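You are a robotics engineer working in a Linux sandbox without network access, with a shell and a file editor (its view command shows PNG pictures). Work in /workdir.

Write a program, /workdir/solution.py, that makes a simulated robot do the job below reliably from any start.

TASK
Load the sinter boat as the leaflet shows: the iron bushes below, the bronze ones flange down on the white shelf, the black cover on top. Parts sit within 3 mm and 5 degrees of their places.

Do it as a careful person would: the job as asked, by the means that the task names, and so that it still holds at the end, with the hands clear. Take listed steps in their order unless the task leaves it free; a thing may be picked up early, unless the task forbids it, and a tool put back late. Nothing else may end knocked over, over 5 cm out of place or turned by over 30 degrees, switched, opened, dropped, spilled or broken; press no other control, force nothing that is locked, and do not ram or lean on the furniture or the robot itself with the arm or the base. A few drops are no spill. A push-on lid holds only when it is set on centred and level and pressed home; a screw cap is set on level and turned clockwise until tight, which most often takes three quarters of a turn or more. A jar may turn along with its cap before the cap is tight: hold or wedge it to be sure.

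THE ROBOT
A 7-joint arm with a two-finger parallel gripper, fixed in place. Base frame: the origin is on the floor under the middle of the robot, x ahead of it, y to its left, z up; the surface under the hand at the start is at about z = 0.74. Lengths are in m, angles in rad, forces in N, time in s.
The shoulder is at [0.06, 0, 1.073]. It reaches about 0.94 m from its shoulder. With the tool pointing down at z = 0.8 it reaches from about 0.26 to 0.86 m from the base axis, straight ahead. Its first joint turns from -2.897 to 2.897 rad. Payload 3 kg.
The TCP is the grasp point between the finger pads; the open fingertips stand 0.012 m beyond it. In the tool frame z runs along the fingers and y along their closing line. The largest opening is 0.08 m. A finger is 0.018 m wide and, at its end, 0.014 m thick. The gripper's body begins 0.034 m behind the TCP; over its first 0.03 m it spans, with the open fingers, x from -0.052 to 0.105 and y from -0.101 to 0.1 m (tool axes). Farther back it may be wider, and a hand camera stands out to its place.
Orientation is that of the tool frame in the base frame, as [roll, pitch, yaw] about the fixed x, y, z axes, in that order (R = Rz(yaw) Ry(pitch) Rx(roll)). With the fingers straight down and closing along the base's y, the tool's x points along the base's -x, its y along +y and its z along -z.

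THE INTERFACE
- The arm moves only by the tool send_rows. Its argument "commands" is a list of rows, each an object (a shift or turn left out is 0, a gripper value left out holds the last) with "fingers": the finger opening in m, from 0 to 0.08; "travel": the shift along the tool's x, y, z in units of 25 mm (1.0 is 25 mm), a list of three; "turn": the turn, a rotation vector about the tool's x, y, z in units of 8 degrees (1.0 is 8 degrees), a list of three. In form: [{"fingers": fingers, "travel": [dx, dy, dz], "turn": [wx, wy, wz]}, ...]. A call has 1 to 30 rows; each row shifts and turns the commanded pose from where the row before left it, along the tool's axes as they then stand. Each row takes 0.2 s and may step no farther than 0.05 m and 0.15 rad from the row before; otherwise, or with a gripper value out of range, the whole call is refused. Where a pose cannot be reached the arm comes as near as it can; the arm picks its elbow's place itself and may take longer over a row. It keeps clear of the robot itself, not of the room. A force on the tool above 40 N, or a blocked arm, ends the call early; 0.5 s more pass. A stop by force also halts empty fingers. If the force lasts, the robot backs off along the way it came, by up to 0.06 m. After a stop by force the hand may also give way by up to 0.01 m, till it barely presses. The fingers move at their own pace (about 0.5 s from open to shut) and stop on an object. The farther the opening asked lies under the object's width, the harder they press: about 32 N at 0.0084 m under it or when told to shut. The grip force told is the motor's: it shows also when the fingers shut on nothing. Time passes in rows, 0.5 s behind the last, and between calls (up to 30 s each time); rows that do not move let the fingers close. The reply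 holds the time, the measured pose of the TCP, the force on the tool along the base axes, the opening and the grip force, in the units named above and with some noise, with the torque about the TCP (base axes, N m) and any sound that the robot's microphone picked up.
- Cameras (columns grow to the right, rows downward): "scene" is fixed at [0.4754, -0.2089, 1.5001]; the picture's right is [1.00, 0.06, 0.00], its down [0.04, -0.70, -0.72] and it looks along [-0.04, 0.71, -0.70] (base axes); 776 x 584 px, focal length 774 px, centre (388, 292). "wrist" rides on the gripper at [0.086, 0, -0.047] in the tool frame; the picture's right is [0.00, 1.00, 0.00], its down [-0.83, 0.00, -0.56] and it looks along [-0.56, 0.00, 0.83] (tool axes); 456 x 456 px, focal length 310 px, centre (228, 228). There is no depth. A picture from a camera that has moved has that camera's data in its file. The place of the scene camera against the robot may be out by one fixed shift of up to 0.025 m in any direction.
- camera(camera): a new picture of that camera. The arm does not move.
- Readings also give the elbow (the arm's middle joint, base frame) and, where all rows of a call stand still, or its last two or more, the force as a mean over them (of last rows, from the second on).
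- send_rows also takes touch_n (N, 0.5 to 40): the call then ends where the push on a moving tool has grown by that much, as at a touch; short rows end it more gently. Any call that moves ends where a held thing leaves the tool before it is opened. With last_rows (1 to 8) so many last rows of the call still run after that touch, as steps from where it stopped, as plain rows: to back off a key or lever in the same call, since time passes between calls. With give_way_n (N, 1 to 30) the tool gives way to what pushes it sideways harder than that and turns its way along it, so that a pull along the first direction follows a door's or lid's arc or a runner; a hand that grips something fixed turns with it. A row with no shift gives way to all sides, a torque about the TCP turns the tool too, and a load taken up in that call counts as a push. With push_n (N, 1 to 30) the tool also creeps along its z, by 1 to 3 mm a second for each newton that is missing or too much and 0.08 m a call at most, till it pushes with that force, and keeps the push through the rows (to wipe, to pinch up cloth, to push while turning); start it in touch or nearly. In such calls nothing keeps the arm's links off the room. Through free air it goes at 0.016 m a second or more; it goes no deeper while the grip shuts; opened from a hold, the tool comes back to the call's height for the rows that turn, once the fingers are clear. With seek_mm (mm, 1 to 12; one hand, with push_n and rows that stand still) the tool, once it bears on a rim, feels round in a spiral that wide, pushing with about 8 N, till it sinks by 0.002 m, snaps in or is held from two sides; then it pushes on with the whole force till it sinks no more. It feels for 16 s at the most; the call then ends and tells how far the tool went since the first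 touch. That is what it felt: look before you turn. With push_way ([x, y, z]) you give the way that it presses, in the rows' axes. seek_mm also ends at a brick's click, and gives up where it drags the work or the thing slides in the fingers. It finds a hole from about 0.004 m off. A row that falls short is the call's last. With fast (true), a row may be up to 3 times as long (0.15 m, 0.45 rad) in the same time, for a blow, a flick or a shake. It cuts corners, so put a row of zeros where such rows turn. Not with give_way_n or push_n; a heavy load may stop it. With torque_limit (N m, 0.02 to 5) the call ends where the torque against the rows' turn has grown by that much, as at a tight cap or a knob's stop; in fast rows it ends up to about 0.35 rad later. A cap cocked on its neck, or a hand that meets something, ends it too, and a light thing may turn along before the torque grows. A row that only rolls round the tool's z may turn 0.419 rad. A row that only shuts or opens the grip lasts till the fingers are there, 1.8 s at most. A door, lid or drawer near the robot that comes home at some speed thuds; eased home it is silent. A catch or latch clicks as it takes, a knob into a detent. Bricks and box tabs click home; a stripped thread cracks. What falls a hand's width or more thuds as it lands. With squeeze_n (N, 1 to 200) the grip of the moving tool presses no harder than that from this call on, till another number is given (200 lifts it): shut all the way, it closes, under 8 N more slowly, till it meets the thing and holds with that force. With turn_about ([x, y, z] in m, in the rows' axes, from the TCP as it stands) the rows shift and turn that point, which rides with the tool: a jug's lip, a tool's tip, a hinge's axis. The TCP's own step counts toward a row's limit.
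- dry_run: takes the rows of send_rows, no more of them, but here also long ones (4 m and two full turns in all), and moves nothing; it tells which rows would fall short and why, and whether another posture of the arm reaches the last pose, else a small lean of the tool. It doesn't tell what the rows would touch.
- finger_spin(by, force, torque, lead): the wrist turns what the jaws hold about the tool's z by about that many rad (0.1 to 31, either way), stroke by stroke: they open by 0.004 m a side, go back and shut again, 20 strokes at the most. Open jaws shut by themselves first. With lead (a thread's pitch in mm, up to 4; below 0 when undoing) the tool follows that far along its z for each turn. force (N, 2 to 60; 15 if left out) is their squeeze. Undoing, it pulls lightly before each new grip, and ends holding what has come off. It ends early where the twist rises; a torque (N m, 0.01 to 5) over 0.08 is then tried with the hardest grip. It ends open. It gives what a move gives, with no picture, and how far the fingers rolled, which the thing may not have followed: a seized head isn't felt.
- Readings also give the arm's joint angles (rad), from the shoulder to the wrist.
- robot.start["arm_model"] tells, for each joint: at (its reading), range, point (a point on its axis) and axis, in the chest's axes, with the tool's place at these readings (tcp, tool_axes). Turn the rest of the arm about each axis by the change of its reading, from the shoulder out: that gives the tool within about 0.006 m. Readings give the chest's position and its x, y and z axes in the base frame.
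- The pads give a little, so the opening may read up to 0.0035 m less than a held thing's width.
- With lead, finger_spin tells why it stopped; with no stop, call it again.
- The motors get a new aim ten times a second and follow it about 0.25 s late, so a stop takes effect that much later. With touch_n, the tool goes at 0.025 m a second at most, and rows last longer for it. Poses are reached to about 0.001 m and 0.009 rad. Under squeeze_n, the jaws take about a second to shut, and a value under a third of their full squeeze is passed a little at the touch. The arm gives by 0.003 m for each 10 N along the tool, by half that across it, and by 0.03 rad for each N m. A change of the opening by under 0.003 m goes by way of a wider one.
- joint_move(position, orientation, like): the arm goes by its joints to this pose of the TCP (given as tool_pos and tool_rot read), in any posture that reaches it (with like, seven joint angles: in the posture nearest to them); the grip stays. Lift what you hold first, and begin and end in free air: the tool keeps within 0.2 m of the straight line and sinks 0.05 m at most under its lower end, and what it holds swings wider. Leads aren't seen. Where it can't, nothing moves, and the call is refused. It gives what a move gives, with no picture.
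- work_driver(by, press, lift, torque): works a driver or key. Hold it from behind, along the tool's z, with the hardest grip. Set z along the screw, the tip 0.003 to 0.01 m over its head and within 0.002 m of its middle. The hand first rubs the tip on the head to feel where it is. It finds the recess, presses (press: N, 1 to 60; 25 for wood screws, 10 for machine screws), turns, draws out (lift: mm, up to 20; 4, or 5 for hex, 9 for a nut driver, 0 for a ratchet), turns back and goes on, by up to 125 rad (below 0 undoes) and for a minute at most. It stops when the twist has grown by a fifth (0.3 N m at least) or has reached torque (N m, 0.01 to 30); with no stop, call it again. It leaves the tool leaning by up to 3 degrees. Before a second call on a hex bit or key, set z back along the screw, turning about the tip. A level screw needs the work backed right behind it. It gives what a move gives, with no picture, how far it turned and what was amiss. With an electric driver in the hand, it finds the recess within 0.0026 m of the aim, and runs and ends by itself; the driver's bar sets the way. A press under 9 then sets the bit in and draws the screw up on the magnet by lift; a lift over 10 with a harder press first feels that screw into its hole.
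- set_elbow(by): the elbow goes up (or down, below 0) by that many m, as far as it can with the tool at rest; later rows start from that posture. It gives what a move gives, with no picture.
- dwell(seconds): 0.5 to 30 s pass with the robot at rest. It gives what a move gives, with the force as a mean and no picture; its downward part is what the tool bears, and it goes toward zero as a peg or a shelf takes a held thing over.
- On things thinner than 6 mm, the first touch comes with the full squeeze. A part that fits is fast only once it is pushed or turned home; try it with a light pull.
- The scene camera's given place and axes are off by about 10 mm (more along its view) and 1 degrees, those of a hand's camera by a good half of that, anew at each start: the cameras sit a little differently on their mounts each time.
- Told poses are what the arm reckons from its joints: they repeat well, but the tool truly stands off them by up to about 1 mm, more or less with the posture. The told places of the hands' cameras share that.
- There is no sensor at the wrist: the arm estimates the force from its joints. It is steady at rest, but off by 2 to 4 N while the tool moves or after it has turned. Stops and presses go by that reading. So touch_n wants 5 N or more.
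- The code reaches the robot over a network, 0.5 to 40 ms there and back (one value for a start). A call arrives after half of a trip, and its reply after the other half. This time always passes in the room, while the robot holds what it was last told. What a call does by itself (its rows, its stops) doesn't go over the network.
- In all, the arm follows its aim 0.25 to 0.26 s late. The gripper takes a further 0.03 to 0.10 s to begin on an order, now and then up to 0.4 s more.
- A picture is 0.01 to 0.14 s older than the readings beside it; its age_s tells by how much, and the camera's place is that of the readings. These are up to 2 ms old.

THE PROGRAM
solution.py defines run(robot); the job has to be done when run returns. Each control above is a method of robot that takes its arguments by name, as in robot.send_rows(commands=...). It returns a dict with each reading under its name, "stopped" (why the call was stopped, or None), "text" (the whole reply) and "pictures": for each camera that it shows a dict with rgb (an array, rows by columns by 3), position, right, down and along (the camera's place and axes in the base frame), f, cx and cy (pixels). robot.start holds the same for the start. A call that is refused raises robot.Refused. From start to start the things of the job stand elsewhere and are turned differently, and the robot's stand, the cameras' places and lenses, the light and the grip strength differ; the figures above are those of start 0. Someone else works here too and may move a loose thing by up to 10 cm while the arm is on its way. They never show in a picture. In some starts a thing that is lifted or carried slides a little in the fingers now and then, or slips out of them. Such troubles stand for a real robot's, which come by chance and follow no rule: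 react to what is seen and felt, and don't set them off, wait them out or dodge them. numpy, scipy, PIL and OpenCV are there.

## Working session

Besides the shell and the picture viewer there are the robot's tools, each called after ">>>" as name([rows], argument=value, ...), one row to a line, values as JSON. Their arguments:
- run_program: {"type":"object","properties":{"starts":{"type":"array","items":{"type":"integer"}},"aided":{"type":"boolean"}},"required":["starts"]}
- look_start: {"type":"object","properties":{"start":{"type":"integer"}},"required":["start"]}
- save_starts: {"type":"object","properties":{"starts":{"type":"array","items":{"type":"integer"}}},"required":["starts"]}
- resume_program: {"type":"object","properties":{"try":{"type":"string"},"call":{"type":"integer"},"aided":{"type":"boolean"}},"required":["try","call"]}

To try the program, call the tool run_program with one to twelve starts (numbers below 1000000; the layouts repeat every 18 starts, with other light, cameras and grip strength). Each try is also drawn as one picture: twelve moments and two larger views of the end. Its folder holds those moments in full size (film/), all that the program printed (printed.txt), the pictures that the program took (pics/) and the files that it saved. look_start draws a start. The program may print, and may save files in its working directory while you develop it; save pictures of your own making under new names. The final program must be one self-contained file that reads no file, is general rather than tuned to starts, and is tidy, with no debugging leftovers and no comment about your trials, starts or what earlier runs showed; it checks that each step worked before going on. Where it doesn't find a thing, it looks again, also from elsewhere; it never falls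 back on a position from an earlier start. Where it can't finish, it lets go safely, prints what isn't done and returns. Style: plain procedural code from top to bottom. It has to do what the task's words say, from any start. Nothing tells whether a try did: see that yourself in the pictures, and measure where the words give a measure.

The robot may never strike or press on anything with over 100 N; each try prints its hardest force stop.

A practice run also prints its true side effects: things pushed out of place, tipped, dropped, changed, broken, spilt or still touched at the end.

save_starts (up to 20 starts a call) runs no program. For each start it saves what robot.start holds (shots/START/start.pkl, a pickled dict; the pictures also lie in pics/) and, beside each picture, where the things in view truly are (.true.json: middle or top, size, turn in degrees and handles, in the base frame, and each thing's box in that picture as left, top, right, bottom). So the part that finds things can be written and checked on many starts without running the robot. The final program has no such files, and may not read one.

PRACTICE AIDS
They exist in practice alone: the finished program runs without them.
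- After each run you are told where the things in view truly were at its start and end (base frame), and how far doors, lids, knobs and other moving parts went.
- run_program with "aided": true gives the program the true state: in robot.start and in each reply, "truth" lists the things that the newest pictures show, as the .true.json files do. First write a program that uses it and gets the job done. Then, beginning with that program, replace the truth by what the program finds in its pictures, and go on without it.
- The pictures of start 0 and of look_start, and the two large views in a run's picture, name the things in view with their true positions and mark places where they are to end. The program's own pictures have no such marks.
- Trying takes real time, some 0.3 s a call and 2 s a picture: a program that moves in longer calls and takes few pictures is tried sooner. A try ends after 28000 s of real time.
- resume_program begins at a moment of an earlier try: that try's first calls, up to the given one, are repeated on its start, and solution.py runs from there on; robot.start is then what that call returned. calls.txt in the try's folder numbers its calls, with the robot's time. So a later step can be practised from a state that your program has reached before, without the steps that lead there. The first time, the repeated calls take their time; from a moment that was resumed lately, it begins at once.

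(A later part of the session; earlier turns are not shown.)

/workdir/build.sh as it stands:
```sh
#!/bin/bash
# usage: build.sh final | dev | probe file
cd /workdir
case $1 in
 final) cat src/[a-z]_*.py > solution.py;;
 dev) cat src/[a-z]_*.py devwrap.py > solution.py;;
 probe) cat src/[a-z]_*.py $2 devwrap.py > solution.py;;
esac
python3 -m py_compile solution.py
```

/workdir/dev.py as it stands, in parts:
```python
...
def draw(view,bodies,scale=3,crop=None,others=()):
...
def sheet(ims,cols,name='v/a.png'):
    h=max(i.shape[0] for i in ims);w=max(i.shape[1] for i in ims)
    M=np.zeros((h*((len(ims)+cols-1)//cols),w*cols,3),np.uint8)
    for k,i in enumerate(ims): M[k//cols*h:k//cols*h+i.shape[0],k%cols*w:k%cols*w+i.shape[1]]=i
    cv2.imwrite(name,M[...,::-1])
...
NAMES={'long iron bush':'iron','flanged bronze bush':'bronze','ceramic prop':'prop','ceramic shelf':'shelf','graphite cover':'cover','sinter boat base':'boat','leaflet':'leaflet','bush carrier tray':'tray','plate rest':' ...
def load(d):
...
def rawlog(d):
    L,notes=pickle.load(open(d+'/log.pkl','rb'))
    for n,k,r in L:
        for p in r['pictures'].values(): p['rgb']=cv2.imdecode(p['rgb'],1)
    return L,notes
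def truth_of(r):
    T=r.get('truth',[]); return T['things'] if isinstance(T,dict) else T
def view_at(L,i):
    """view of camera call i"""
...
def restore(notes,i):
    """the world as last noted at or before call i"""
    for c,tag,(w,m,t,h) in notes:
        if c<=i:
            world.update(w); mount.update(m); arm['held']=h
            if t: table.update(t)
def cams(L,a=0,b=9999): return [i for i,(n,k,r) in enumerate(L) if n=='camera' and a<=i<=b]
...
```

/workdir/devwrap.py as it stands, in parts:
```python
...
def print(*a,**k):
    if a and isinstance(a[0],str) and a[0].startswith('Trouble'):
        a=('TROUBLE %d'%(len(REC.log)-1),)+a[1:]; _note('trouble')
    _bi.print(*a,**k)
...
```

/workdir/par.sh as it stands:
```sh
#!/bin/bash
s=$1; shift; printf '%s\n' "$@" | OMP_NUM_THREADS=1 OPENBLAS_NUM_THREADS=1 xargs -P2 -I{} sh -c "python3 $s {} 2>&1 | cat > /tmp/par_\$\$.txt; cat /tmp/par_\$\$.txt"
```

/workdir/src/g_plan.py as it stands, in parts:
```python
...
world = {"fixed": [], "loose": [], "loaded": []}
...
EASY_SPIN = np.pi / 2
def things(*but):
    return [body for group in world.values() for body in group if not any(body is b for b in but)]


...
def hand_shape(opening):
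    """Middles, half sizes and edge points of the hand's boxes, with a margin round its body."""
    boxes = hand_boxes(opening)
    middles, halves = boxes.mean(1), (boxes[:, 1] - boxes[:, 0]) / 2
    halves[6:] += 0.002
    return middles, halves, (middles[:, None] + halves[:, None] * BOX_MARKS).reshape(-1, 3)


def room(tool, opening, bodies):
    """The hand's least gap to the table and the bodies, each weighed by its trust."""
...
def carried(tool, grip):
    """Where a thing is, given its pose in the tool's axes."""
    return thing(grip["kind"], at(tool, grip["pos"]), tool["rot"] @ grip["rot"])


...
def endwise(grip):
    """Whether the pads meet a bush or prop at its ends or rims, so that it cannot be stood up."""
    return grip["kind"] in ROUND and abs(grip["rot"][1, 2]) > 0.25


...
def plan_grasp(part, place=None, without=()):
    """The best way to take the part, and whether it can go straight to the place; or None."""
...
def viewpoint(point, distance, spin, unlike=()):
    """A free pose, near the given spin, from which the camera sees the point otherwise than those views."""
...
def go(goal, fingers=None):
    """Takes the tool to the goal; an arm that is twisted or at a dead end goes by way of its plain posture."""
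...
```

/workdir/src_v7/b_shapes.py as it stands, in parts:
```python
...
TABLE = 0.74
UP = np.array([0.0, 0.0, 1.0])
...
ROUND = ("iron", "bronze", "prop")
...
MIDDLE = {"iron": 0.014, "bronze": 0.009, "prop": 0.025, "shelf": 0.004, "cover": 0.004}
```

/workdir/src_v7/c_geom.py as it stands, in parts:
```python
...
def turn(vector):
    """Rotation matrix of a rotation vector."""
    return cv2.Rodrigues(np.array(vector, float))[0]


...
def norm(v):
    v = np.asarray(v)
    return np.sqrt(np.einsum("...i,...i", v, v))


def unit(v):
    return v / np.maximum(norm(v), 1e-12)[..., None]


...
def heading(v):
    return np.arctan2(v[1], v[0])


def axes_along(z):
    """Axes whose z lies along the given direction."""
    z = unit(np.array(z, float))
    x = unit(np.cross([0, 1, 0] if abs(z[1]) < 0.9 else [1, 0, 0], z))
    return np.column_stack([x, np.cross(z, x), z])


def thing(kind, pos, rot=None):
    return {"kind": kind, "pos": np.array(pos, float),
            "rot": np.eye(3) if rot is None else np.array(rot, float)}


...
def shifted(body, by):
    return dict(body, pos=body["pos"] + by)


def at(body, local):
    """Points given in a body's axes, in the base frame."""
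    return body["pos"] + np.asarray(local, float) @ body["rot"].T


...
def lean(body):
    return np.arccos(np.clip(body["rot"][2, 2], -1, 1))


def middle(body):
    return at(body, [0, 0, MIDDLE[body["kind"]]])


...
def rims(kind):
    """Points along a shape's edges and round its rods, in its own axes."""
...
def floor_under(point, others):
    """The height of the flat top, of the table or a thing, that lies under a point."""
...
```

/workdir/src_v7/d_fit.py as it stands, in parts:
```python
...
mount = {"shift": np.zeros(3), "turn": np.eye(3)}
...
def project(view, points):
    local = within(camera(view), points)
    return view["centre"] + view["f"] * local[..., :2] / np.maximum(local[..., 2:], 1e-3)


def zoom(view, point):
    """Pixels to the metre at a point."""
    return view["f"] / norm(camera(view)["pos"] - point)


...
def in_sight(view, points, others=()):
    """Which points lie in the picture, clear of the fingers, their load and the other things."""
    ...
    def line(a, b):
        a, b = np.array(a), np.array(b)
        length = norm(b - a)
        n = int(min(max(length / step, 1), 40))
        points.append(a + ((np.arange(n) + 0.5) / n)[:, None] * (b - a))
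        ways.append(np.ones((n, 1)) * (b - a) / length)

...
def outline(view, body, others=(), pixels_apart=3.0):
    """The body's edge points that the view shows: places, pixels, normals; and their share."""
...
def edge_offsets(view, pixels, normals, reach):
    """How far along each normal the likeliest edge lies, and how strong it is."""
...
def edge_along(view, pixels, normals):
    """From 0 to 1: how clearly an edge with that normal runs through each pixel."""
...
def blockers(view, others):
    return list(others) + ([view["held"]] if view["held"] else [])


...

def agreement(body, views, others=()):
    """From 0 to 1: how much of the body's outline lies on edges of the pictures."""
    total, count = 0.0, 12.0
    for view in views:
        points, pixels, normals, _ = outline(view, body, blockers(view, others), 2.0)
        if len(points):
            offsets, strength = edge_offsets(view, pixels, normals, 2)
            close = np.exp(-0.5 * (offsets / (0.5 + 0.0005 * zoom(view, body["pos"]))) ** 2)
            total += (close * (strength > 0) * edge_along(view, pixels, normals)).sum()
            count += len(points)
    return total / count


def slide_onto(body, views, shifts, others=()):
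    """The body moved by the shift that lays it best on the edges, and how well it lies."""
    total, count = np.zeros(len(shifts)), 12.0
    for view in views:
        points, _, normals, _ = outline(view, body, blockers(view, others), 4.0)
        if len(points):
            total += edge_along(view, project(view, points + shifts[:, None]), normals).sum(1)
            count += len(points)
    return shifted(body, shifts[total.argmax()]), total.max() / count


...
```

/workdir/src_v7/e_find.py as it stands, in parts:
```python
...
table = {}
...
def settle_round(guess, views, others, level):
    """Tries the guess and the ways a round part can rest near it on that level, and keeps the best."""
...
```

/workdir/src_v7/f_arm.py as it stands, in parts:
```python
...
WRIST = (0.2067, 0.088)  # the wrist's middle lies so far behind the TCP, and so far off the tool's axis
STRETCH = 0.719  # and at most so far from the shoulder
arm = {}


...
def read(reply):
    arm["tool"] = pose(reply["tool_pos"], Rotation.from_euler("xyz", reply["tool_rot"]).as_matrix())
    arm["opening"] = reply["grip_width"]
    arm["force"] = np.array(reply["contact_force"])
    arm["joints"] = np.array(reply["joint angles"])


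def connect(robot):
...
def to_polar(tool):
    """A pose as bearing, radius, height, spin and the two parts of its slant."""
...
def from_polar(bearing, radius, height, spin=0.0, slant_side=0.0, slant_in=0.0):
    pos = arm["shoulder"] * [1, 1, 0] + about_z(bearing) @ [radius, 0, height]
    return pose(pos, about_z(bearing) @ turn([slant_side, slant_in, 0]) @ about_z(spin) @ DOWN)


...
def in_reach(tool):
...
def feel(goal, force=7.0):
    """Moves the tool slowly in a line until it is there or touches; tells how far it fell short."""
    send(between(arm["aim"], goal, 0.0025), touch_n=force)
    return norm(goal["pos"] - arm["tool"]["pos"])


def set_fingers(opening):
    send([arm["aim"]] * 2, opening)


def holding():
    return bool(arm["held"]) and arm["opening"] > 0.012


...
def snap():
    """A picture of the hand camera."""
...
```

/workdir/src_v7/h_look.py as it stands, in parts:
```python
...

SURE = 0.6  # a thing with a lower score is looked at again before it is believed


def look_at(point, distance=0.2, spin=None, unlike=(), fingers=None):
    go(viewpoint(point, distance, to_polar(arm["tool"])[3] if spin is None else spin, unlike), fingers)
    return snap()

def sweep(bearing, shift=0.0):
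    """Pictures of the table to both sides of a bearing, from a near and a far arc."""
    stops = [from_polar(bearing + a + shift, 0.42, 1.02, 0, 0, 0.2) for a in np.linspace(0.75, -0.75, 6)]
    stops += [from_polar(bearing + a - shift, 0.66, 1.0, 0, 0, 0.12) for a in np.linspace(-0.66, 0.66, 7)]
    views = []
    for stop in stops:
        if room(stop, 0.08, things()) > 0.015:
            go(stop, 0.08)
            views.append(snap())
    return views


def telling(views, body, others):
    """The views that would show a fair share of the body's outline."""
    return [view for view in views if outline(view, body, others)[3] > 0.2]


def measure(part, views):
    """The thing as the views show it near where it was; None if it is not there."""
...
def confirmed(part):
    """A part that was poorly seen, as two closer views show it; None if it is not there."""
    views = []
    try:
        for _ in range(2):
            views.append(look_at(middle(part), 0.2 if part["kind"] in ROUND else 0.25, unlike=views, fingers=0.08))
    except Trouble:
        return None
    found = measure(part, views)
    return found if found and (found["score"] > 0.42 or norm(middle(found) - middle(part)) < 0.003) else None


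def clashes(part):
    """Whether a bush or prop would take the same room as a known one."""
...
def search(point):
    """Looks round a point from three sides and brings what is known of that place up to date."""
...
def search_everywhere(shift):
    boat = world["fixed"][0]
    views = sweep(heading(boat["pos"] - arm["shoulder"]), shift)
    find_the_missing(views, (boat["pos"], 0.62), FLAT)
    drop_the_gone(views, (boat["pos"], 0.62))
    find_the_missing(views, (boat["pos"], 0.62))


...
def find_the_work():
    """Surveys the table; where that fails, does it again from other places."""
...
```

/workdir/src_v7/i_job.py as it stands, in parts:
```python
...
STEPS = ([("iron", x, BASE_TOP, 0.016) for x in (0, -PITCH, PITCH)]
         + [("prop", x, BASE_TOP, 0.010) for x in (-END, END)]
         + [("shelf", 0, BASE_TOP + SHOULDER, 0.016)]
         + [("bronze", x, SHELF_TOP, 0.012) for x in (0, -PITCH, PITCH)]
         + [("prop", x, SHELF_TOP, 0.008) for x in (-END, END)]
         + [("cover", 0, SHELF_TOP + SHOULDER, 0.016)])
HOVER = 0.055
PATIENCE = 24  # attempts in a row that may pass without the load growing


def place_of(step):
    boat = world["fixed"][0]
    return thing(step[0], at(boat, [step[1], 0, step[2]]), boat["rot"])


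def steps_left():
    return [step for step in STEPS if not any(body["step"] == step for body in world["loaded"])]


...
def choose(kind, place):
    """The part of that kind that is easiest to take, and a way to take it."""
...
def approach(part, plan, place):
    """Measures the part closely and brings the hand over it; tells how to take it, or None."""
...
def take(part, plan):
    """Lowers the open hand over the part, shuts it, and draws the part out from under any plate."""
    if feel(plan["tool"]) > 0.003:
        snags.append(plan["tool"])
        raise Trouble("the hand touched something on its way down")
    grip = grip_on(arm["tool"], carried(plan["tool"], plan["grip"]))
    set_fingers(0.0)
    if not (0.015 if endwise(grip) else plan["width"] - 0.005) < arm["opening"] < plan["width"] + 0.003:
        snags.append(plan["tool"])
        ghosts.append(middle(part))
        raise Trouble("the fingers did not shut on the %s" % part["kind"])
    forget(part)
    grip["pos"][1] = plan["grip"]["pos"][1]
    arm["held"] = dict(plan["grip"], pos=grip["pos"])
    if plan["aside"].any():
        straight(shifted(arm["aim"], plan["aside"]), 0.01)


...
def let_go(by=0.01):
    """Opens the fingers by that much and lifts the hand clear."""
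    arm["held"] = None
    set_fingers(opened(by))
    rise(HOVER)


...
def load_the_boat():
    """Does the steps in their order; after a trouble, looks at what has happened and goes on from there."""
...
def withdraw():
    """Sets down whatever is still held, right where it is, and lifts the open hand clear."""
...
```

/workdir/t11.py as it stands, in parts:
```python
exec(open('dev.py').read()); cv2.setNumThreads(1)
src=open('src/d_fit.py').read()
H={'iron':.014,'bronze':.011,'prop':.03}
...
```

```bash
cd /workdir && cat > t65.py <<'E'
# every real slip in the logs
exec(open('dev.py').read())
for d in sys.argv[1:]:
    try: L,N=pickle.load(open(d+'/log.pkl','rb'))
    except Exception: continue
    w=None; shut=False; last=L[0][2]
    for i,(n,k,r) in enumerate(L):
        if n!='send_rows': continue
        f=[c['fingers'] for c in k['commands'] if 'fingers' in c]
        if f: shut=f[-1]<0.014
        elif shut and last['grip_width']>0.015 and r['grip_width']<last['grip_width']-0.003:
            held=[x[2][3] for x in N if x[0]<i and len(x)>2 and isinstance(x[2],tuple) and x[2][3]]
            kind=held[-1]['kind'] if held else '?'
            p=np.array(r['tool_pos']); before={}
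            def places(a,b):
                out=[]
                for n2,k2,r2 in L[a:b]:
                    if n2=='camera':
                        for t in truth_of(r2):
                            if NAMES.get(t['name'])==kind and not any(norm(np.array(t['centre'])-o)<0.006 for o in out): out.append(np.array(t['centre']))
                return out
            old=places(0,i); new=[c for c in places(i,i+90) if not any(norm(c-o)<0.006 for o in old)]
            way=unit((p-last['tool_pos'])*[1,1,0])
            off=(new[0]-p)*[1,1,0] if new else np.full(3,np.nan)
            print('%-14s #%3d %-6s w %.4f z %.3f rows %2d %-18s went %.2f | rest z %.3f dist %.3f along %.3f'%(d[5:],i,kind,r['grip_width'],p[2],len(k['commands']),(r['stopped'] or '')[:17],norm(p-last['tool_pos']),new[0][2] if new else 0,norm(off),off@way))
        last=r
E
python3 t65.py runs/0[234]* 2>&1 | sort -k3,3 | cut -c1-130
```

```text
022_start154   # 44 bronze w 0.0000 z 0.871 rows 30 stopped in row 13  went 0.16 | rest z 0.757 dist 0.034 along -0.029
035_start3022  # 46 iron   w 0.0000 z 0.821 rows 27 stopped in row 15  went 0.21 | rest z 0.760 dist 0.106 along -0.106
038_start3046  # 46 iron   w 0.0000 z 0.821 rows 24 stopped in row 24  went 0.35 | rest z 0.774 dist 0.029 along -0.027
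043_start3058  # 46 iron   w 0.0000 z 0.821 rows 16 stopped in row 16  went 0.19 | rest z 0.774 dist 0.025 along -0.025
045_start3080  # 46 iron   w 0.0000 z 0.822 rows 16 stopped in row 16  went 0.19 | rest z 0.754 dist 0.108 along -0.079
035_start3018  # 50 iron   w 0.0000 z 0.822 rows 18 stopped in row 13  went 0.14 | rest z 0.754 dist 0.084 along -0.075
031_start220   # 69 iron   w 0.0000 z 0.798 rows 29                    went 0.27 | rest z 0.752 dist 0.103 along 0.020
035_start3022  # 77 iron   w 0.0000 z 0.821 rows 14 stopped in row 14  went 0.15 | rest z 0.772 dist 0.047 along -0.037
035_start3018  # 81 iron   w 0.0000 z 0.821 rows 22 stopped in row 7:  went 0.06 | rest z 0.752 dist 0.019 along 0.017
031_start217   # 85 iron   w 0.0000 z 0.821 rows 20 stopped in row 20  went 0.27 | rest z 0.774 dist 0.020 along -0.019
031_start229   # 85 iron   w 0.0000 z 0.820 rows 16 stopped in row 14  went 0.12 | rest z 0.752 dist 0.062 along -0.039
031_start227   # 92 iron   w 0.0000 z 0.822 rows 18 stopped in row 9:  went 0.09 | rest z 0.758 dist 0.078 along -0.070
020_start161   # 99 iron   w 0.0000 z 0.821 rows 18 stopped in row 8:  went 0.06 | rest z 0.752 dist 0.018 along 0.003
024_start208   #262 bronze w 0.0000 z 0.791 rows 30 stopped in row 13  went 0.09 | rest z 0.753 dist 0.047 along -0.047
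031_start220   #236 bronze w 0.0000 z 0.869 rows 25 stopped in row 7:  went 0.11 | rest z 0.754 dist 0.008 along -0.004
031_start220   #272 bronze w 0.0000 z 0.867 rows 30 stopped in row 8:  went 0.11 | rest z 0.751 dist 0.018 along 0.003
035_start3014  #210 bronze w 0.0000 z 0.873 rows 26 stopped in row 8:  went 0.11 | rest z 0.753 dist 0.033 along 0.020
035_start3024  #244 bronze w 0.0000 z 0.872 rows 30 stopped in row 9:  went 0.10 | rest z 0.757 dist 0.006 along 0.004
038_start3013  #280 bronze w 0.0000 z 0.870 rows 30 stopped in row 9:  went 0.11 | rest z 0.751 dist 0.027 along -0.025
043_start3052  #146 bronze w 0.0000 z 0.869 rows 21 stopped in row 7:  went 0.11 | rest z 0.751 dist 0.012 along 0.012
043_start3053  #186 bronze w 0.0000 z 0.870 rows 20 stopped in row 15  went 0.14 | rest z 0.751 dist 0.057 along -0.057
043_start3057  #180 bronze w 0.0000 z 0.870 rows 19 stopped in row 7:  went 0.11 | rest z 0.751 dist 0.034 along -0.004
044_start3072  #171 bronze w 0.0000 z 0.870 rows 22 stopped in row 7:  went 0.11 | rest z 0.751 dist 0.021 along -0.002
045_start3075  #220 bronze w 0.0000 z 0.869 rows 30 stopped in row 10  went 0.11 | rest z 0.751 dist 0.022 along -0.021
038_start3045  #252 cover  w 0.0000 z 0.903 rows 25 stopped in row 8:  went 0.14 | rest z 0.894 dist 0.299 along 0.264
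044_start3069  #249 cover  w 0.0000 z 0.893 rows 25 stopped in row 7:  went 0.13 | rest z 0.758 dist 0.011 along 0.010
035_start3024  #128 iron   w 0.0000 z 0.821 rows 16                    went 0.20 | rest z 0.774 dist 0.002 along 0.001
048_start4021  #104 iron   w 0.0113 z 0.827 rows 30                    went 0.29 | rest z 0.752 dist 0.286 along 0.280
020_start161   #223 prop   w 0.0000 z 0.827 rows 11 stopped in row 8:  went 0.08 | rest z 0.825 dist 0.039 along 0.039
024_start200   #197 prop   w 0.0000 z 0.849 rows 19 stopped in row 7:  went 0.08 | rest z 0.824 dist 0.241 along 0.239
024_start200   #326 prop   w 0.0000 z 0.878 rows 24 stopped in row 7:  went 0.11 | rest z 0.875 dist 0.316 along 0.312
024_start208   #108 prop   w 0.0000 z 0.849 rows 16 stopped in row 9:  went 0.09 | rest z 0.751 dist 0.150 along -0.136
024_start208   #139 prop   w 0.0000 z 0.828 rows 17 stopped in row 8:  went 0.06 | rest z 0.825 dist 0.177 along 0.173
031_start222   #116 prop   w 0.0000 z 0.828 rows 17 stopped in row 7:  went 0.06 | rest z 0.825 dist 0.176 along 0.157
031_start222   #149 prop   w 0.0000 z 0.826 rows 14 stopped in row 10  went 0.09 | rest z 0.770 dist 0.078 along -0.078
034_start3001  #195 prop   w 0.0000 z 0.879 rows 29 stopped in row 7:  went 0.11 | rest z 0.751 dist 0.042 along 0.012
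038_start3013  #122 prop   w 0.0000 z 0.828 rows 14 stopped in row 7:  went 0.06 | rest z 0.825 dist 0.122 along 0.122
038_start3021  #110 prop   w 0.0000 z 0.828 rows 21 stopped in row 7:  went 0.06 | rest z 0.770 dist 0.021 along -0.019
038_start3047  #199 prop   w 0.0000 z 0.880 rows 30 stopped in row 7:  went 0.11 | rest z 0.875 dist 0.502 along 0.134
043_start3058  #207 prop   w 0.0000 z 0.878 rows 22 stopped in row 9:  went 0.11 | rest z 0.874 dist 0.249 along 0.241
044_start3069  #113 prop   w 0.0000 z 0.828 rows 17 stopped in row 8:  went 0.06 | rest z 0.825 dist 0.163 along 0.160
045_start3076  #114 prop   w 0.0000 z 0.849 rows 19 stopped in row 15  went 0.17 | rest z 0.751 dist 0.089 along -0.080
048_start4039  #236 prop   w 0.0078 z 0.878 rows 23                    went 0.29 | rest z 0.771 dist 0.038 along 0.026
031_start229   #263 shelf  w 0.0000 z 0.858 rows 28 stopped in row 8:  went 0.10 | rest z 0.758 dist 0.183 along 0.183
031_start229   #310 shelf  w 0.0000 z 0.794 rows 20 stopped in row 3:  went 0.03 | rest z 0.759 dist 0.008 along 0.005
038_start3013  #164 shelf  w 0.0000 z 0.781 rows 12 stopped in row 3:  went 0.02 | rest z 0.757 dist 0.008 along 0.007
048_start3013  #168 shelf  w 0.0000 z 0.825 rows 30 stopped in row 5:  went 0.07 | rest z 0.856 dist 0.442 along -0.150
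048_start4039  #150 shelf  w 0.0000 z 0.783 rows 13 stopped in row 12  went 0.14 | rest z 0.750 dist 0.106 along -0.105
```

```bash
cd /workdir && cat > t66.py <<'E'
from dev import *
L,N=rawlog('runs/048_start4021')
restore(N,105)
p=np.array([0.225,-0.188,0.752])
V=[view_at(L,i) for i in cams(L,106)]
vis=[v for v in V if in_sight(v,p[None])[0]]
print([(v['call'],project(v,p).round()) for v in vis])
print('outline',cv2.pointPolygonTest(table['outline'],(0.225,-0.188),True)); print(table['outline'].round(2).tolist())
ims=[draw(v,[],1) for v in vis[:2]]+[draw(view_at(L,i),[],1) for i in (150,)if L[i][0]=='camera']
restore(N,190)
w=[x for x in N if x[1]=='trouble' and x[0]==190][0][2][0]
fake=[b for b in w['loose'] if b['kind']=='iron']
print(fake)
ims+=[draw(view_at(L,i),fake,4,(middle(fake[0]),228)) for i in cams(L,178,189)[:4]]
sheet(ims,3)
E
python3 t66.py
```

```text
[(210, array([374., 306.]))]
outline 0.015375477799831887
[[1.0399999618530273, -0.7300000190734863], [1.0800000429153442, -0.6899999976158142], [1.0800000429153442, -0.6899999976158142], [1.1699999570846558, -0.6000000238418579], [1.2200000286102295, 0.12999999523162842], [1.2200000286102295, 0.44999998807907104], [1.2100000381469727, 0.46000000834465027], [1.190000057220459, 0.49000000953674316], [0.4000000059604645, 0.49000000953674316], [0.36000001430511475, 0.44999998807907104], [0.23999999463558197, 0.3400000035762787], [0.20999999344348907, 0.3100000023841858], [0.20999999344348907, -0.5899999737739563], [0.20999999344348907, -0.6200000047683716], [0.27000001072883606, -0.7200000286102295], [0.46000000834465027, -0.7200000286102295], [0.699999988079071, -0.7200000286102295], [0.9599999785423279, -0.7300000190734863]]
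[{'kind': 'iron', 'pos': array([ 0.5641, -0.0582,  0.7663]), 'rot': array([[-0.0122,  0.9991, -0.04  ],
       [-0.0722,  0.0391,  0.9966],
       [ 0.9973,  0.0151,  0.0717]]), 'score': np.float64(0.3556866650081429)}]
```

View /workdir/v/a.png

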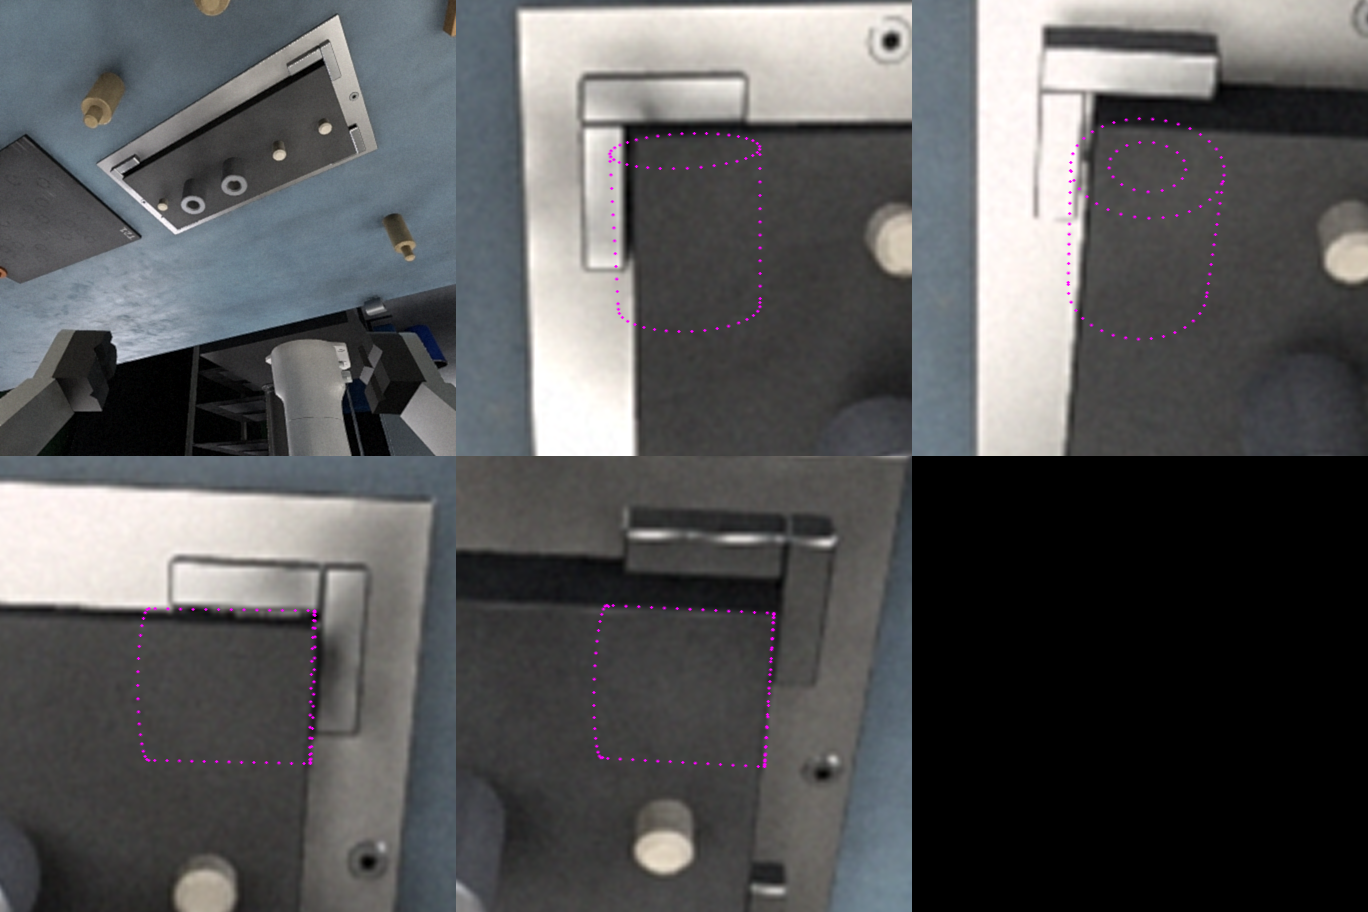

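```bash
cd /workdir && cat > t67.py <<'E'
# dataset of confirmations
from dev import *
import re,os
d=sys.argv[1]
if not os.path.exists(d+'/out.txt'): sys.exit()
lines=[l for l in open(d+'/out.txt') if 'closer' in l and any(k in l for k in ROUND)]
if not lines: sys.exit()
L,N=rawlog(d); out=[]
found=[x for x in N if x[1]=='found']
for l in lines:
    m=re.search(r'#(\d+) (\w+) (\[.*\]) ([\d.]+)>([\d.]+)',l); i=int(m[1]); kind=m[2]; p=np.array(eval(m[3]))
    restore(N,max(i,found[0][0]))
    if i<=found[0][0]: world['loose']=[b for b in world['loose'] if not(b['kind']==kind and norm(middle(b)-p)<0.02)]
    c=cams(L,0,i)[-2:]
    if c[-1]!=i: continue
    V=[view_at(L,j) for j in c]
    T=[t for j in c for t in truth_of(L[j][2]) if NAMES.get(t['name'])==kind]
    g=thing(kind,p-MIDDLE[kind]*UP); others=[b for b in things() if norm(b['pos']-g['pos'])>0.012 or b['kind']!=kind]
    b=settle_round(g,V,others,floor_under(p,others))
    true=any(norm(np.array(t['centre'])-middle(b))<0.012 for t in T)
    out.append(dict(d=d,i=i,kind=kind,s0=float(m[4]),s1=float(m[5]),body=b,true=true,views=[{k:(v[k].astype(np.uint8) if k=='rgb' else v[k]) for k in v if k not in('shades',)} for v in V],others=others,mount=dict(mount),colour=table['colour']))
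os.makedirs('/tmp/conf',exist_ok=True); pickle.dump(out,open('/tmp/conf/'+d[5:]+'.pkl','wb')); print(d,len(out),sum(o['true'] for o in out))
E
time ./par.sh t67.py runs/03[1-9]_* runs/04[3458]_* 2>&1 | tail -70 | tr '\n' ';' | cut -c1-3000; du -sh /tmp/conf
```

```text
runs/031_start217 1 1;runs/031_start220 5 5;runs/031_start222 4 4;runs/031_start227 6 6;runs/031_start224 9 9;runs/031_start229 9 3;runs/034_start3001 1 1;runs/033_start3001 3 2;runs/034_start3010 1 1;runs/034_start3009 3 3;runs/034_start3011 1 1;runs/035_start3006 2 2;runs/035_start3013 4 4;runs/035_start3015 1 1;runs/035_start3014 5 5;runs/035_start3017 1 1;runs/035_start3020 2 2;runs/035_start3018 2 2;runs/035_start3021 1 1;runs/035_start3022 1 1;runs/037_start3030 2 2;runs/037_start3034 4 2;runs/038_start3021 1 1;runs/038_start3013 3 3;runs/038_start3043 1 1;runs/038_start3041 2 2;runs/038_start3044 1 1;runs/038_start3045 2 2;runs/038_start3047 1 1;runs/043_start3051 1 1;runs/043_start3050 2 2;runs/043_start3053 1 1;runs/043_start3055 1 1;runs/043_start3057 1 1;runs/044_start3060 1 1;runs/043_start3067 3 3;runs/044_start3061 1 1;runs/044_start3063 2 2;runs/044_start3066 1 1;runs/044_start3068 2 2;runs/044_start3069 1 1;runs/044_start3071 2 2;runs/045_start3073 1 1;runs/045_start3075 1 1;runs/045_start3076 1 1;runs/045_start3077 2 2;runs/045_start3079 1 1;runs/045_start3082 2 1;runs/048_start3013 3 3;runs/045_start3081 5 5;runs/048_start4003 2 2;runs/048_start4012 1 1;runs/048_start4013 1 1;runs/048_start4015 1 1;runs/048_start4016 1 1;runs/048_start4017 2 2;runs/048_start4029 1 1;runs/048_start4021 25 3;runs/048_start4047 1 1;runs/048_start4039 19 19;
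1.3G	/tmp/conf
real	1m56.081s
user	3m22.440s
sys	0m15.965s
```

```bash
cd /workdir && cat > t68.py <<'E'
from dev import *
L,N=rawlog('runs/048_start4021'); restore(N,105); v0=view_at(L,cams(L,2)[0])
def fake(tool):
    v=dict(v0,tool=tool,opening=0.08,given_pos=at(tool,arm['lens']['pos']),given_rot=tool['rot']@arm['lens']['rot']); return v
def cover(stops):
    xs,ys=np.meshgrid(np.arange(0.15,1.0,0.01),np.arange(-0.9,0.9,0.01)); P=np.column_stack([xs.ravel(),ys.ravel(),0.752+0*xs.ravel()])
    return sum(in_sight(fake(s),P)*(norm(P-fake(s)['given_pos'])<0.5) for s in stops).reshape(xs.shape)
b=0;shift=0
old=[from_polar(b+a+shift,0.42,1.02,0,0,0.2) for a in np.linspace(0.75,-0.75,6)]+[from_polar(b+a-shift,0.66,1.0,0,0,0.12) for a in np.linspace(-0.66,0.66,7)]
ims=[]
for extra in ([],[from_polar(b+a,0.3,1.0,0,0,0.45) for a in np.linspace(1.2,-1.2,6)],[from_polar(b+a,0.27,0.98,0,0,0.3) for a in np.linspace(1.2,-1.2,6)],[from_polar(b+a,0.3,0.98,1.57,0,0) for a in np.linspace(1.2,-1.2,6)]):
    print([in_reach(s) for s in extra])
    c=cover(old+extra); im=cv2.applyColorMap(np.uint8(np.minimum(c,4)*63),cv2.COLORMAP_VIRIDIS)[::-1,:,::-1]
    im=cv2.resize(im,None,fx=4,fy=4,interpolation=cv2.INTER_NEAREST).copy()
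    for r in (0.2,0.85): cv2.circle(im,(int((0.06-0.15)*400),360),int(r*400),(255,0,0),1)
    cv2.line(im,(24,0),(24,720),(255,255,255),1); ims.append(im)
sheet(ims,4)
E
python3 t68.py
```

```text
[]
[True, True, True, True, True, True]
[True, True, True, True, True, True]
[True, True, True, True, True, True]
```

View /workdir/v/a.png

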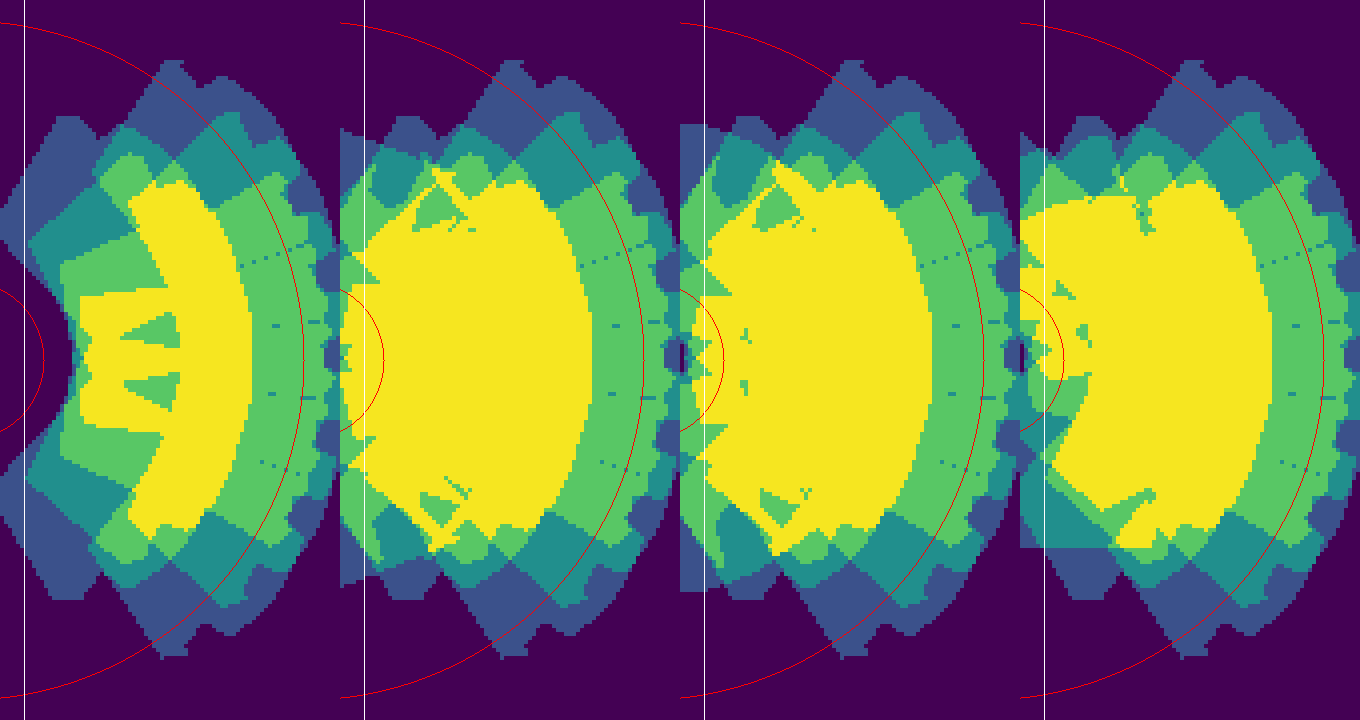

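```bash
cd /workdir && cat > t69.py <<'E'
from dev import *
def sides(body,views,others,n=4):
    """support by direction from the part's middle"""
    res=[]
    for view in views:
        points,pixels,normals,_=outline(view,body,blockers(view,others),2.0)
        if len(points)<8: continue
        offsets,strength=edge_offsets(view,pixels,normals,2)
        close=np.exp(-0.5*(offsets/(0.5+0.0005*zoom(view,body["pos"])))**2)
        s=close*(strength>0)*edge_along(view,pixels,normals)
        out=pixels-pixels.mean(0)
        halves=[s[out@[np.cos(t),np.sin(t)]>0].mean() for t in np.arange(12)*np.pi/6]
        res.append((s.mean(),min(halves)))
    return np.array(res)
R=[]
for f in sorted(glob.glob('/tmp/conf/*.pkl')):
    for o in pickle.load(open(f,'rb')):
        mount.update(o['mount']); table['colour']=o['colour']
        for v in o['views']: v['rgb']=v['rgb'].astype(np.float32)
        b=o['body']; s=sides(b,o['views'],o['others'])
        if not len(s): continue
        R.append((o['true'],o['kind'],b['score'],s[:,1].mean(),s[:,1].min(),s[:,1].max(),o['s1'],o['d'][5:],o['i'],np.degrees(lean(b))))
for t in (True,False):
    for r in sorted([r for r in R if r[0]==t],key=lambda r:r[2])[:(36 if t else 99)][::1]: print('%s %-6s score %.2f half mean %.2f min %.2f max %.2f | was %.2f %s #%d lean %d'%r)
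E
python3 t69.py
```

```text
True bronze score 0.18 half mean 0.05 min 0.04 max 0.06 | was 0.00 048_start4039 #352 lean 114
True bronze score 0.22 half mean 0.02 min 0.01 max 0.04 | was 0.00 048_start4039 #348 lean 118
True bronze score 0.28 half mean 0.18 min 0.05 max 0.30 | was 0.00 048_start4039 #261 lean 110
True bronze score 0.30 half mean 0.11 min 0.07 max 0.15 | was 0.00 048_start4039 #344 lean 114
True bronze score 0.34 half mean 0.27 min 0.25 max 0.29 | was 0.00 048_start4039 #279 lean 108
True bronze score 0.35 half mean 0.24 min 0.11 max 0.37 | was 0.33 048_start4039 #265 lean 104
True bronze score 0.38 half mean 0.29 min 0.20 max 0.38 | was 0.42 048_start4039 #482 lean 113
True bronze score 0.40 half mean 0.33 min 0.31 max 0.34 | was 0.00 048_start4039 #317 lean 111
True iron   score 0.40 half mean 0.35 min 0.30 max 0.40 | was 0.00 037_start3034 #68 lean 88
True iron   score 0.40 half mean 0.24 min 0.23 max 0.25 | was 0.51 044_start3068 #46 lean 89
True bronze score 0.41 half mean 0.26 min 0.13 max 0.39 | was 0.00 048_start4039 #269 lean 107
True bronze score 0.41 half mean 0.31 min 0.30 max 0.33 | was 0.00 048_start4039 #391 lean 106
True bronze score 0.41 half mean 0.35 min 0.33 max 0.36 | was 0.00 048_start4039 #313 lean 110
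True iron   score 0.43 half mean 0.31 min 0.20 max 0.42 | was 0.43 035_start3013 #52 lean 89
True iron   score 0.43 half mean 0.33 min 0.18 max 0.48 | was 0.44 048_start3013 #52 lean 88
True iron   score 0.44 half mean 0.34 min 0.21 max 0.46 | was 0.45 038_start3013 #50 lean 89
True iron   score 0.44 half mean 0.33 min 0.19 max 0.46 | was 0.48 031_start224 #58 lean 85
True iron   score 0.45 half mean 0.36 min 0.36 max 0.36 | was 0.55 043_start3050 #46 lean 88
True iron   score 0.46 half mean 0.37 min 0.26 max 0.49 | was 0.43 048_start4021 #50 lean 89
True iron   score 0.46 half mean 0.41 min 0.38 max 0.44 | was 0.46 031_start229 #97 lean 89
True bronze score 0.46 half mean 0.36 min 0.29 max 0.43 | was 0.46 048_start4039 #387 lean 114
True iron   score 0.46 half mean 0.36 min 0.34 max 0.37 | was 0.46 048_start4039 #52 lean 88
True bronze score 0.47 half mean 0.37 min 0.29 max 0.46 | was 0.46 031_start222 #218 lean 21
True iron   score 0.47 half mean 0.35 min 0.23 max 0.48 | was 0.53 035_start3014 #50 lean 85
True bronze score 0.48 half mean 0.38 min 0.32 max 0.44 | was 0.45 048_start4039 #383 lean 114
True iron   score 0.48 half mean 0.46 min 0.45 max 0.47 | was 0.48 031_start227 #151 lean 87
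True iron   score 0.49 half mean 0.39 min 0.36 max 0.42 | was 0.50 031_start229 #187 lean 88
True bronze score 0.51 half mean 0.42 min 0.36 max 0.48 | was 0.49 031_start224 #283 lean 108
True iron   score 0.51 half mean 0.41 min 0.33 max 0.49 | was 0.51 045_start3081 #130 lean 89
True iron   score 0.51 half mean 0.41 min 0.35 max 0.48 | was 0.51 031_start224 #81 lean 84
True iron   score 0.52 half mean 0.46 min 0.39 max 0.53 | was 0.52 037_start3030 #59 lean 89
True iron   score 0.54 half mean 0.49 min 0.48 max 0.51 | was 0.55 031_start220 #103 lean 89
True iron   score 0.55 half mean 0.48 min 0.46 max 0.49 | was 0.56 031_start224 #161 lean 0
True iron   score 0.55 half mean 0.48 min 0.47 max 0.50 | was 0.55 035_start3018 #93 lean 89
True iron   score 0.55 half mean 0.49 min 0.48 max 0.50 | was 0.56 045_start3081 #97 lean 88
True bronze score 0.56 half mean 0.32 min 0.13 max 0.50 | was 0.45 048_start4039 #283 lean 104
False iron   score 0.05 half mean 0.02 min 0.02 max 0.03 | was 0.00 031_start229 #330 lean 0
False iron   score 0.13 half mean 0.02 min 0.01 max 0.03 | was 0.00 031_start229 #167 lean 81
False iron   score 0.15 half mean 0.01 min 0.00 max 0.02 | was 0.00 037_start3034 #113 lean 85
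False iron   score 0.20 half mean 0.01 min 0.01 max 0.02 | was 0.00 048_start4021 #362 lean 89
False iron   score 0.21 half mean 0.04 min 0.03 max 0.05 | was 0.00 048_start4021 #358 lean 86
False iron   score 0.21 half mean 0.05 min 0.01 max 0.09 | was 0.00 031_start229 #326 lean 84
False iron   score 0.22 half mean 0.06 min 0.06 max 0.07 | was 0.00 048_start4021 #354 lean 88
False iron   score 0.23 half mean 0.04 min 0.02 max 0.06 | was 0.00 048_start4021 #143 lean 23
False bronze score 0.26 half mean 0.20 min 0.12 max 0.28 | was 0.00 037_start3034 #92 lean 107
False iron   score 0.26 half mean 0.09 min 0.05 max 0.13 | was 0.00 031_start229 #163 lean 89
False iron   score 0.28 half mean 0.03 min 0.01 max 0.05 | was 0.00 048_start4021 #283 lean 85
False iron   score 0.30 half mean 0.13 min 0.06 max 0.19 | was 0.00 031_start229 #322 lean 89
False iron   score 0.30 half mean 0.08 min 0.06 max 0.10 | was 0.00 048_start4021 #216 lean 86
False iron   score 0.30 half mean 0.08 min 0.08 max 0.08 | was 0.00 048_start4021 #129 lean 84
False iron   score 0.32 half mean 0.09 min 0.04 max 0.14 | was 0.00 048_start4021 #206 lean 88
False iron   score 0.33 half mean 0.06 min 0.03 max 0.09 | was 0.00 048_start4021 #173 lean 89
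False iron   score 0.33 half mean 0.26 min 0.13 max 0.39 | was 0.00 045_start3082 #178 lean 87
False iron   score 0.34 half mean 0.06 min 0.04 max 0.08 | was 0.00 048_start4021 #121 lean 86
False iron   score 0.34 half mean 0.10 min 0.10 max 0.10 | was 0.00 048_start4021 #243 lean 37
False iron   score 0.34 half mean 0.10 min 0.06 max 0.14 | was 0.00 048_start4021 #287 lean 81
False prop   score 0.35 half mean 0.36 min 0.00 max 0.71 | was 0.00 033_start3001 #254 lean 97
False iron   score 0.35 half mean 0.14 min 0.12 max 0.16 | was 0.00 048_start4021 #117 lean 86
False iron   score 0.35 half mean 0.11 min 0.07 max 0.15 | was 0.00 048_start4021 #322 lean 88
False iron   score 0.36 half mean 0.11 min 0.09 max 0.13 | was 0.00 048_start4021 #251 lean 89
False iron   score 0.37 half mean 0.13 min 0.04 max 0.21 | was 0.00 048_start4021 #139 lean 85
False iron   score 0.39 half mean 0.09 min 0.04 max 0.13 | was 0.00 048_start4021 #247 lean 89
False iron   score 0.39 half mean 0.08 min 0.03 max 0.12 | was 0.00 048_start4021 #202 lean 87
False iron   score 0.43 half mean 0.06 min 0.01 max 0.12 | was 0.00 048_start4021 #177 lean 84
False iron   score 0.46 half mean 0.16 min 0.15 max 0.16 | was 0.46 048_start4021 #181 lean 89
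False iron   score 0.48 half mean 0.14 min 0.14 max 0.15 | was 0.48 031_start229 #171 lean 87
False iron   score 0.50 half mean 0.06 min 0.05 max 0.07 | was 0.00 048_start4021 #318 lean 87
False iron   score 0.52 half mean 0.44 min 0.11 max 0.78 | was 0.00 048_start4021 #125 lean 11
```

```bash
cd /workdir && python3 - <<'E'
def sub(f,a,b):
    s=open(f).read(); assert s.count(a)==1,(f,a,s.count(a)); open(f,'w').write(s.replace(a,b))
s=open('src/d_fit.py').read()
a=s[s.index('def agreement('):s.index('def slide_onto(')]
sub('src/d_fit.py',a,'''def support(view, body, others):
    """The pixels of the body's outline, and from 0 to 1 how well each lies on an edge of the picture."""
    points, pixels, normals, _ = outline(view, body, blockers(view, others), 2.0)
    if not len(points):
        return pixels, np.zeros(0)
    offsets, strength = edge_offsets(view, pixels, normals, 2)
    close = np.exp(-0.5 * (offsets / (0.5 + 0.0005 * zoom(view, body["pos"]))) ** 2)
    return pixels, close * (strength > 0) * edge_along(view, pixels, normals)


def agreement(body, views, others=()):
    """From 0 to 1: how much of the body's outline lies on edges of the pictures."""
    return np.concatenate([support(view, body, others)[1] for view in views] + [np.zeros(12)]).mean()


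def weakest_half(body, views, others):
    """The agreement of the half of the outline that lies worst; it is low for a mere corner of another thing."""
    angles, weakest = np.arange(12) * np.pi / 6, []
    for pixels, values in (support(view, body, others) for view in views):
        if len(values) > 8:
            halves = (pixels - pixels.mean(0)) @ [np.cos(angles), np.sin(angles)] >= 0
            weakest.append((values @ halves / np.maximum(halves.sum(0), 1)).min())
    return np.mean(weakest or [0.0])


''')
sub('src/h_look.py','''    found = measure(part, views)
    return found if found and (found["score"] > 0.42 or norm(middle(found) - middle(part)) < 0.003) else None
''','''    found = measure(part, views)
    if found and part["kind"] in ROUND:
        return found if weakest_half(found, views, things()) > 0.2 else None
    return found if found and found["score"] > 0.42 else None
''')
s=open('src/h_look.py').read()
a=s[s.index('def sweep('):s.index('def telling(')]
sub('src/h_look.py',a,'''def sweep(bearing, shift, arcs):
    """Pictures of the table to both sides of a bearing."""
    views = []
    for radius, height, slant, first, count in arcs:
        for angle in np.linspace(first, -first, count) + shift * np.sign(first):
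            stop = from_polar(bearing + angle, radius, height, 0, 0, slant)
            if room(stop, 0.08, things()) > 0.015:
                go(stop, 0.08)
                views.append(snap())
    return views


''')
sub('src/h_look.py','''before it is believed
''','''before it is believed
# The hand's arcs over the table: radius, height, slant, first bearing and number of pictures.
# The last one shows the strip next to the robot, to which a part may roll.
ARCS = ((0.42, 1.02, 0.2, 0.75, 6), (0.66, 1.0, 0.12, -0.66, 7), (0.3, 1.0, 0.45, 0.9, 5))
''')
sub('src/h_look.py','arm["shoulder"]), shift)\n    find_the','arm["shoulder"]), shift, ARCS)\n    find_the')
sub('src/h_look.py','arm["shoulder"]), shift)\n    likely','arm["shoulder"]), shift, ARCS[:2])\n    likely')
sub('src/f_arm.py','arm["opening"] > 0.012','arm["opening"] > NARROWEST')
sub('src/f_arm.py','''from the shoulder
arm = {}''','''from the shoulder
NARROWEST = 0.015  # fingers nearer together than this hold nothing
arm = {}''')
sub('src/i_job.py','''    set_fingers(0.0)
    if not (0.015 if endwise(grip)''','''    set_fingers(min(SHUT, plan["width"] - 0.01))
    if not (NARROWEST if endwise(grip)''')
sub('src/i_job.py','''HOVER = 0.055
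''','''HOVER = 0.055
SHUT = 0.012  # gives the full squeeze, yet leaves no prop dangling by its spigot
''')
E
awk 'length>120' src/*.py; ./build.sh dev
cat > t70.py <<'E'
from dev import *
L,N=rawlog('runs/048_start4021'); view_at(L,cams(L,106)[0]); restore(N,105)
place=place_of(STEPS[2])
for x,y in ((0.225,-0.188),(0.23,-0.1),(0.23,0),(0.26,0),(0.28,0),(0.3,0),(0.26,0.12),(0.23,0.25)):
    out=[]
    for kind,ax,h in (('iron',UP,0.014),('iron',[1,0,0],0.012),('iron',[0,1,0],0.012),('prop',[0.7,0.7,0],0.011),('bronze',[0.66,-0.66,-0.33],0.0125)):
        ax=unit(np.array(ax,float)); p=thing(kind,np.array([x,y,TABLE+h])-MIDDLE[kind]*ax,axes_along(ax))
        pl=plan_grasp(p,None); out.append('%.1f'%pl['cost'] if pl else '---')
    try: v=viewpoint(np.array([x,y,0.752]),0.2,0); vp=to_polar(v).round(2)
    except Trouble: vp=None
    print(x,y,'r %.3f'%np.hypot(x-0.06,y),out,vp)
E
python3 t70.py
```

```text
0.225 -0.188 r 0.250 ['3.3', '5.5', '5.5', '5.4', '9.2'] [-0.85  0.29  0.89  0.   -0.    0.2 ]
0.23 -0.1 r 0.197 ['---', '---', '---', '---', '---'] [-0.53  0.26  0.87  0.   -0.    0.45]
0.23 0 r 0.170 ['---', '---', '---', '---', '---'] [-0.    0.24  0.99  0.   -0.    0.45]
0.26 0 r 0.200 ['---', '---', '---', '---', '---'] [-0.    0.27  0.87  0.   -0.    0.45]
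0.28 0 r 0.220 ['---', '---', '---', '---', '---'] [-0.    0.29  0.87  0.   -0.    0.45]
0.3 0 r 0.240 ['3.6', '5.5', '5.6', '5.5', '9.2'] [-0.    0.28  0.89  0.   -0.    0.2 ]
0.26 0.12 r 0.233 ['5.8', '5.7', '5.9', '5.5', '11.1'] [ 0.54  0.27  0.89  0.   -0.    0.2 ]
0.23 0.25 r 0.302 ['3.0', '5.5', '5.5', '5.5', '9.3'] [ 0.97  0.34  0.89  0.   -0.    0.2 ]
```

```bash
cd /workdir && cat p_stress.py | head -40; cat > p_strip.py <<'E'

# probe: a part is left, unrecorded, in the strip next to the robot
def run(robot):
    connect(robot)
    find_the_work()
    boat = world["fixed"][0]
    rng = np.random.default_rng(int(abs(mount["shift"][0]) * 1e7))
    kind = ["iron", "iron", "prop", "bronze"][rng.integers(4)]
    part, plan = choose(kind, None)
    plan = approach(part, plan, None)
    take(part, plan)
    normal = heading(boat["rot"][:, 1])
    tool = from_polar(normal + rng.uniform(-0.6, 0.6), 0.265, 0.8, EASY_SPIN, 0, 0)
    tool["rot"] = tool["rot"] @ turn([0, rng.choice([0, 0.6]), 0])
    low = min(at(carried(tool, arm["held"]), rims(kind))[:, 2].min(), at(tool, hand_shape(0.06)[2])[:, 2].min())
    tool = shifted(tool, (TABLE + 0.004 - low) * UP)
    go(shifted(tool, 0.04 * UP)); feel(tool); let_go(0.04)
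    print("TROUBLE left", kind, tool["pos"], lean(tool))
    try:
        load_the_boat()
    except Hopeless as reason:
        print("Giving up:", reason)
    withdraw()
    print("Done" if not steps_left() else "Not done")
E
./build.sh probe p_strip.py
```

```text
# practice only: self-made drops during carries
_rng=None; _drops=[0]
_send=send
def send(poses,fingers=None,from_row=0,**o):
    global _rng
    if _rng is None: _rng=np.random.default_rng(int(abs(arm['robot'].start['pictures']['wrist']['rgb'][::7,::7].astype(int).sum())))
    if arm['held'] and not o and len(poses)>9 and holding() and _drops[0]<DROPS and arm['held']['kind'] in KINDS and _rng.random()<(0.5 if arm['held']['kind'] in FLAT else 0.16):
        k=int(_rng.integers(4,len(poses))); _drops[0]+=1
        print('   DROP',arm['held']['kind'],'row %d/%d'%(k,len(poses)),poses[k]['pos'])
        _send(poses[:k+1],min(0.08,arm['opening']+0.012),max(0,k-2))
        _send([arm['aim']]*2,0.0)
        return 'self-made drop'
    return _send(poses,fingers,from_row,**o)
DROPS,CHANCE,KINDS=4,0.27,("iron","prop","bronze","shelf","cover")
```

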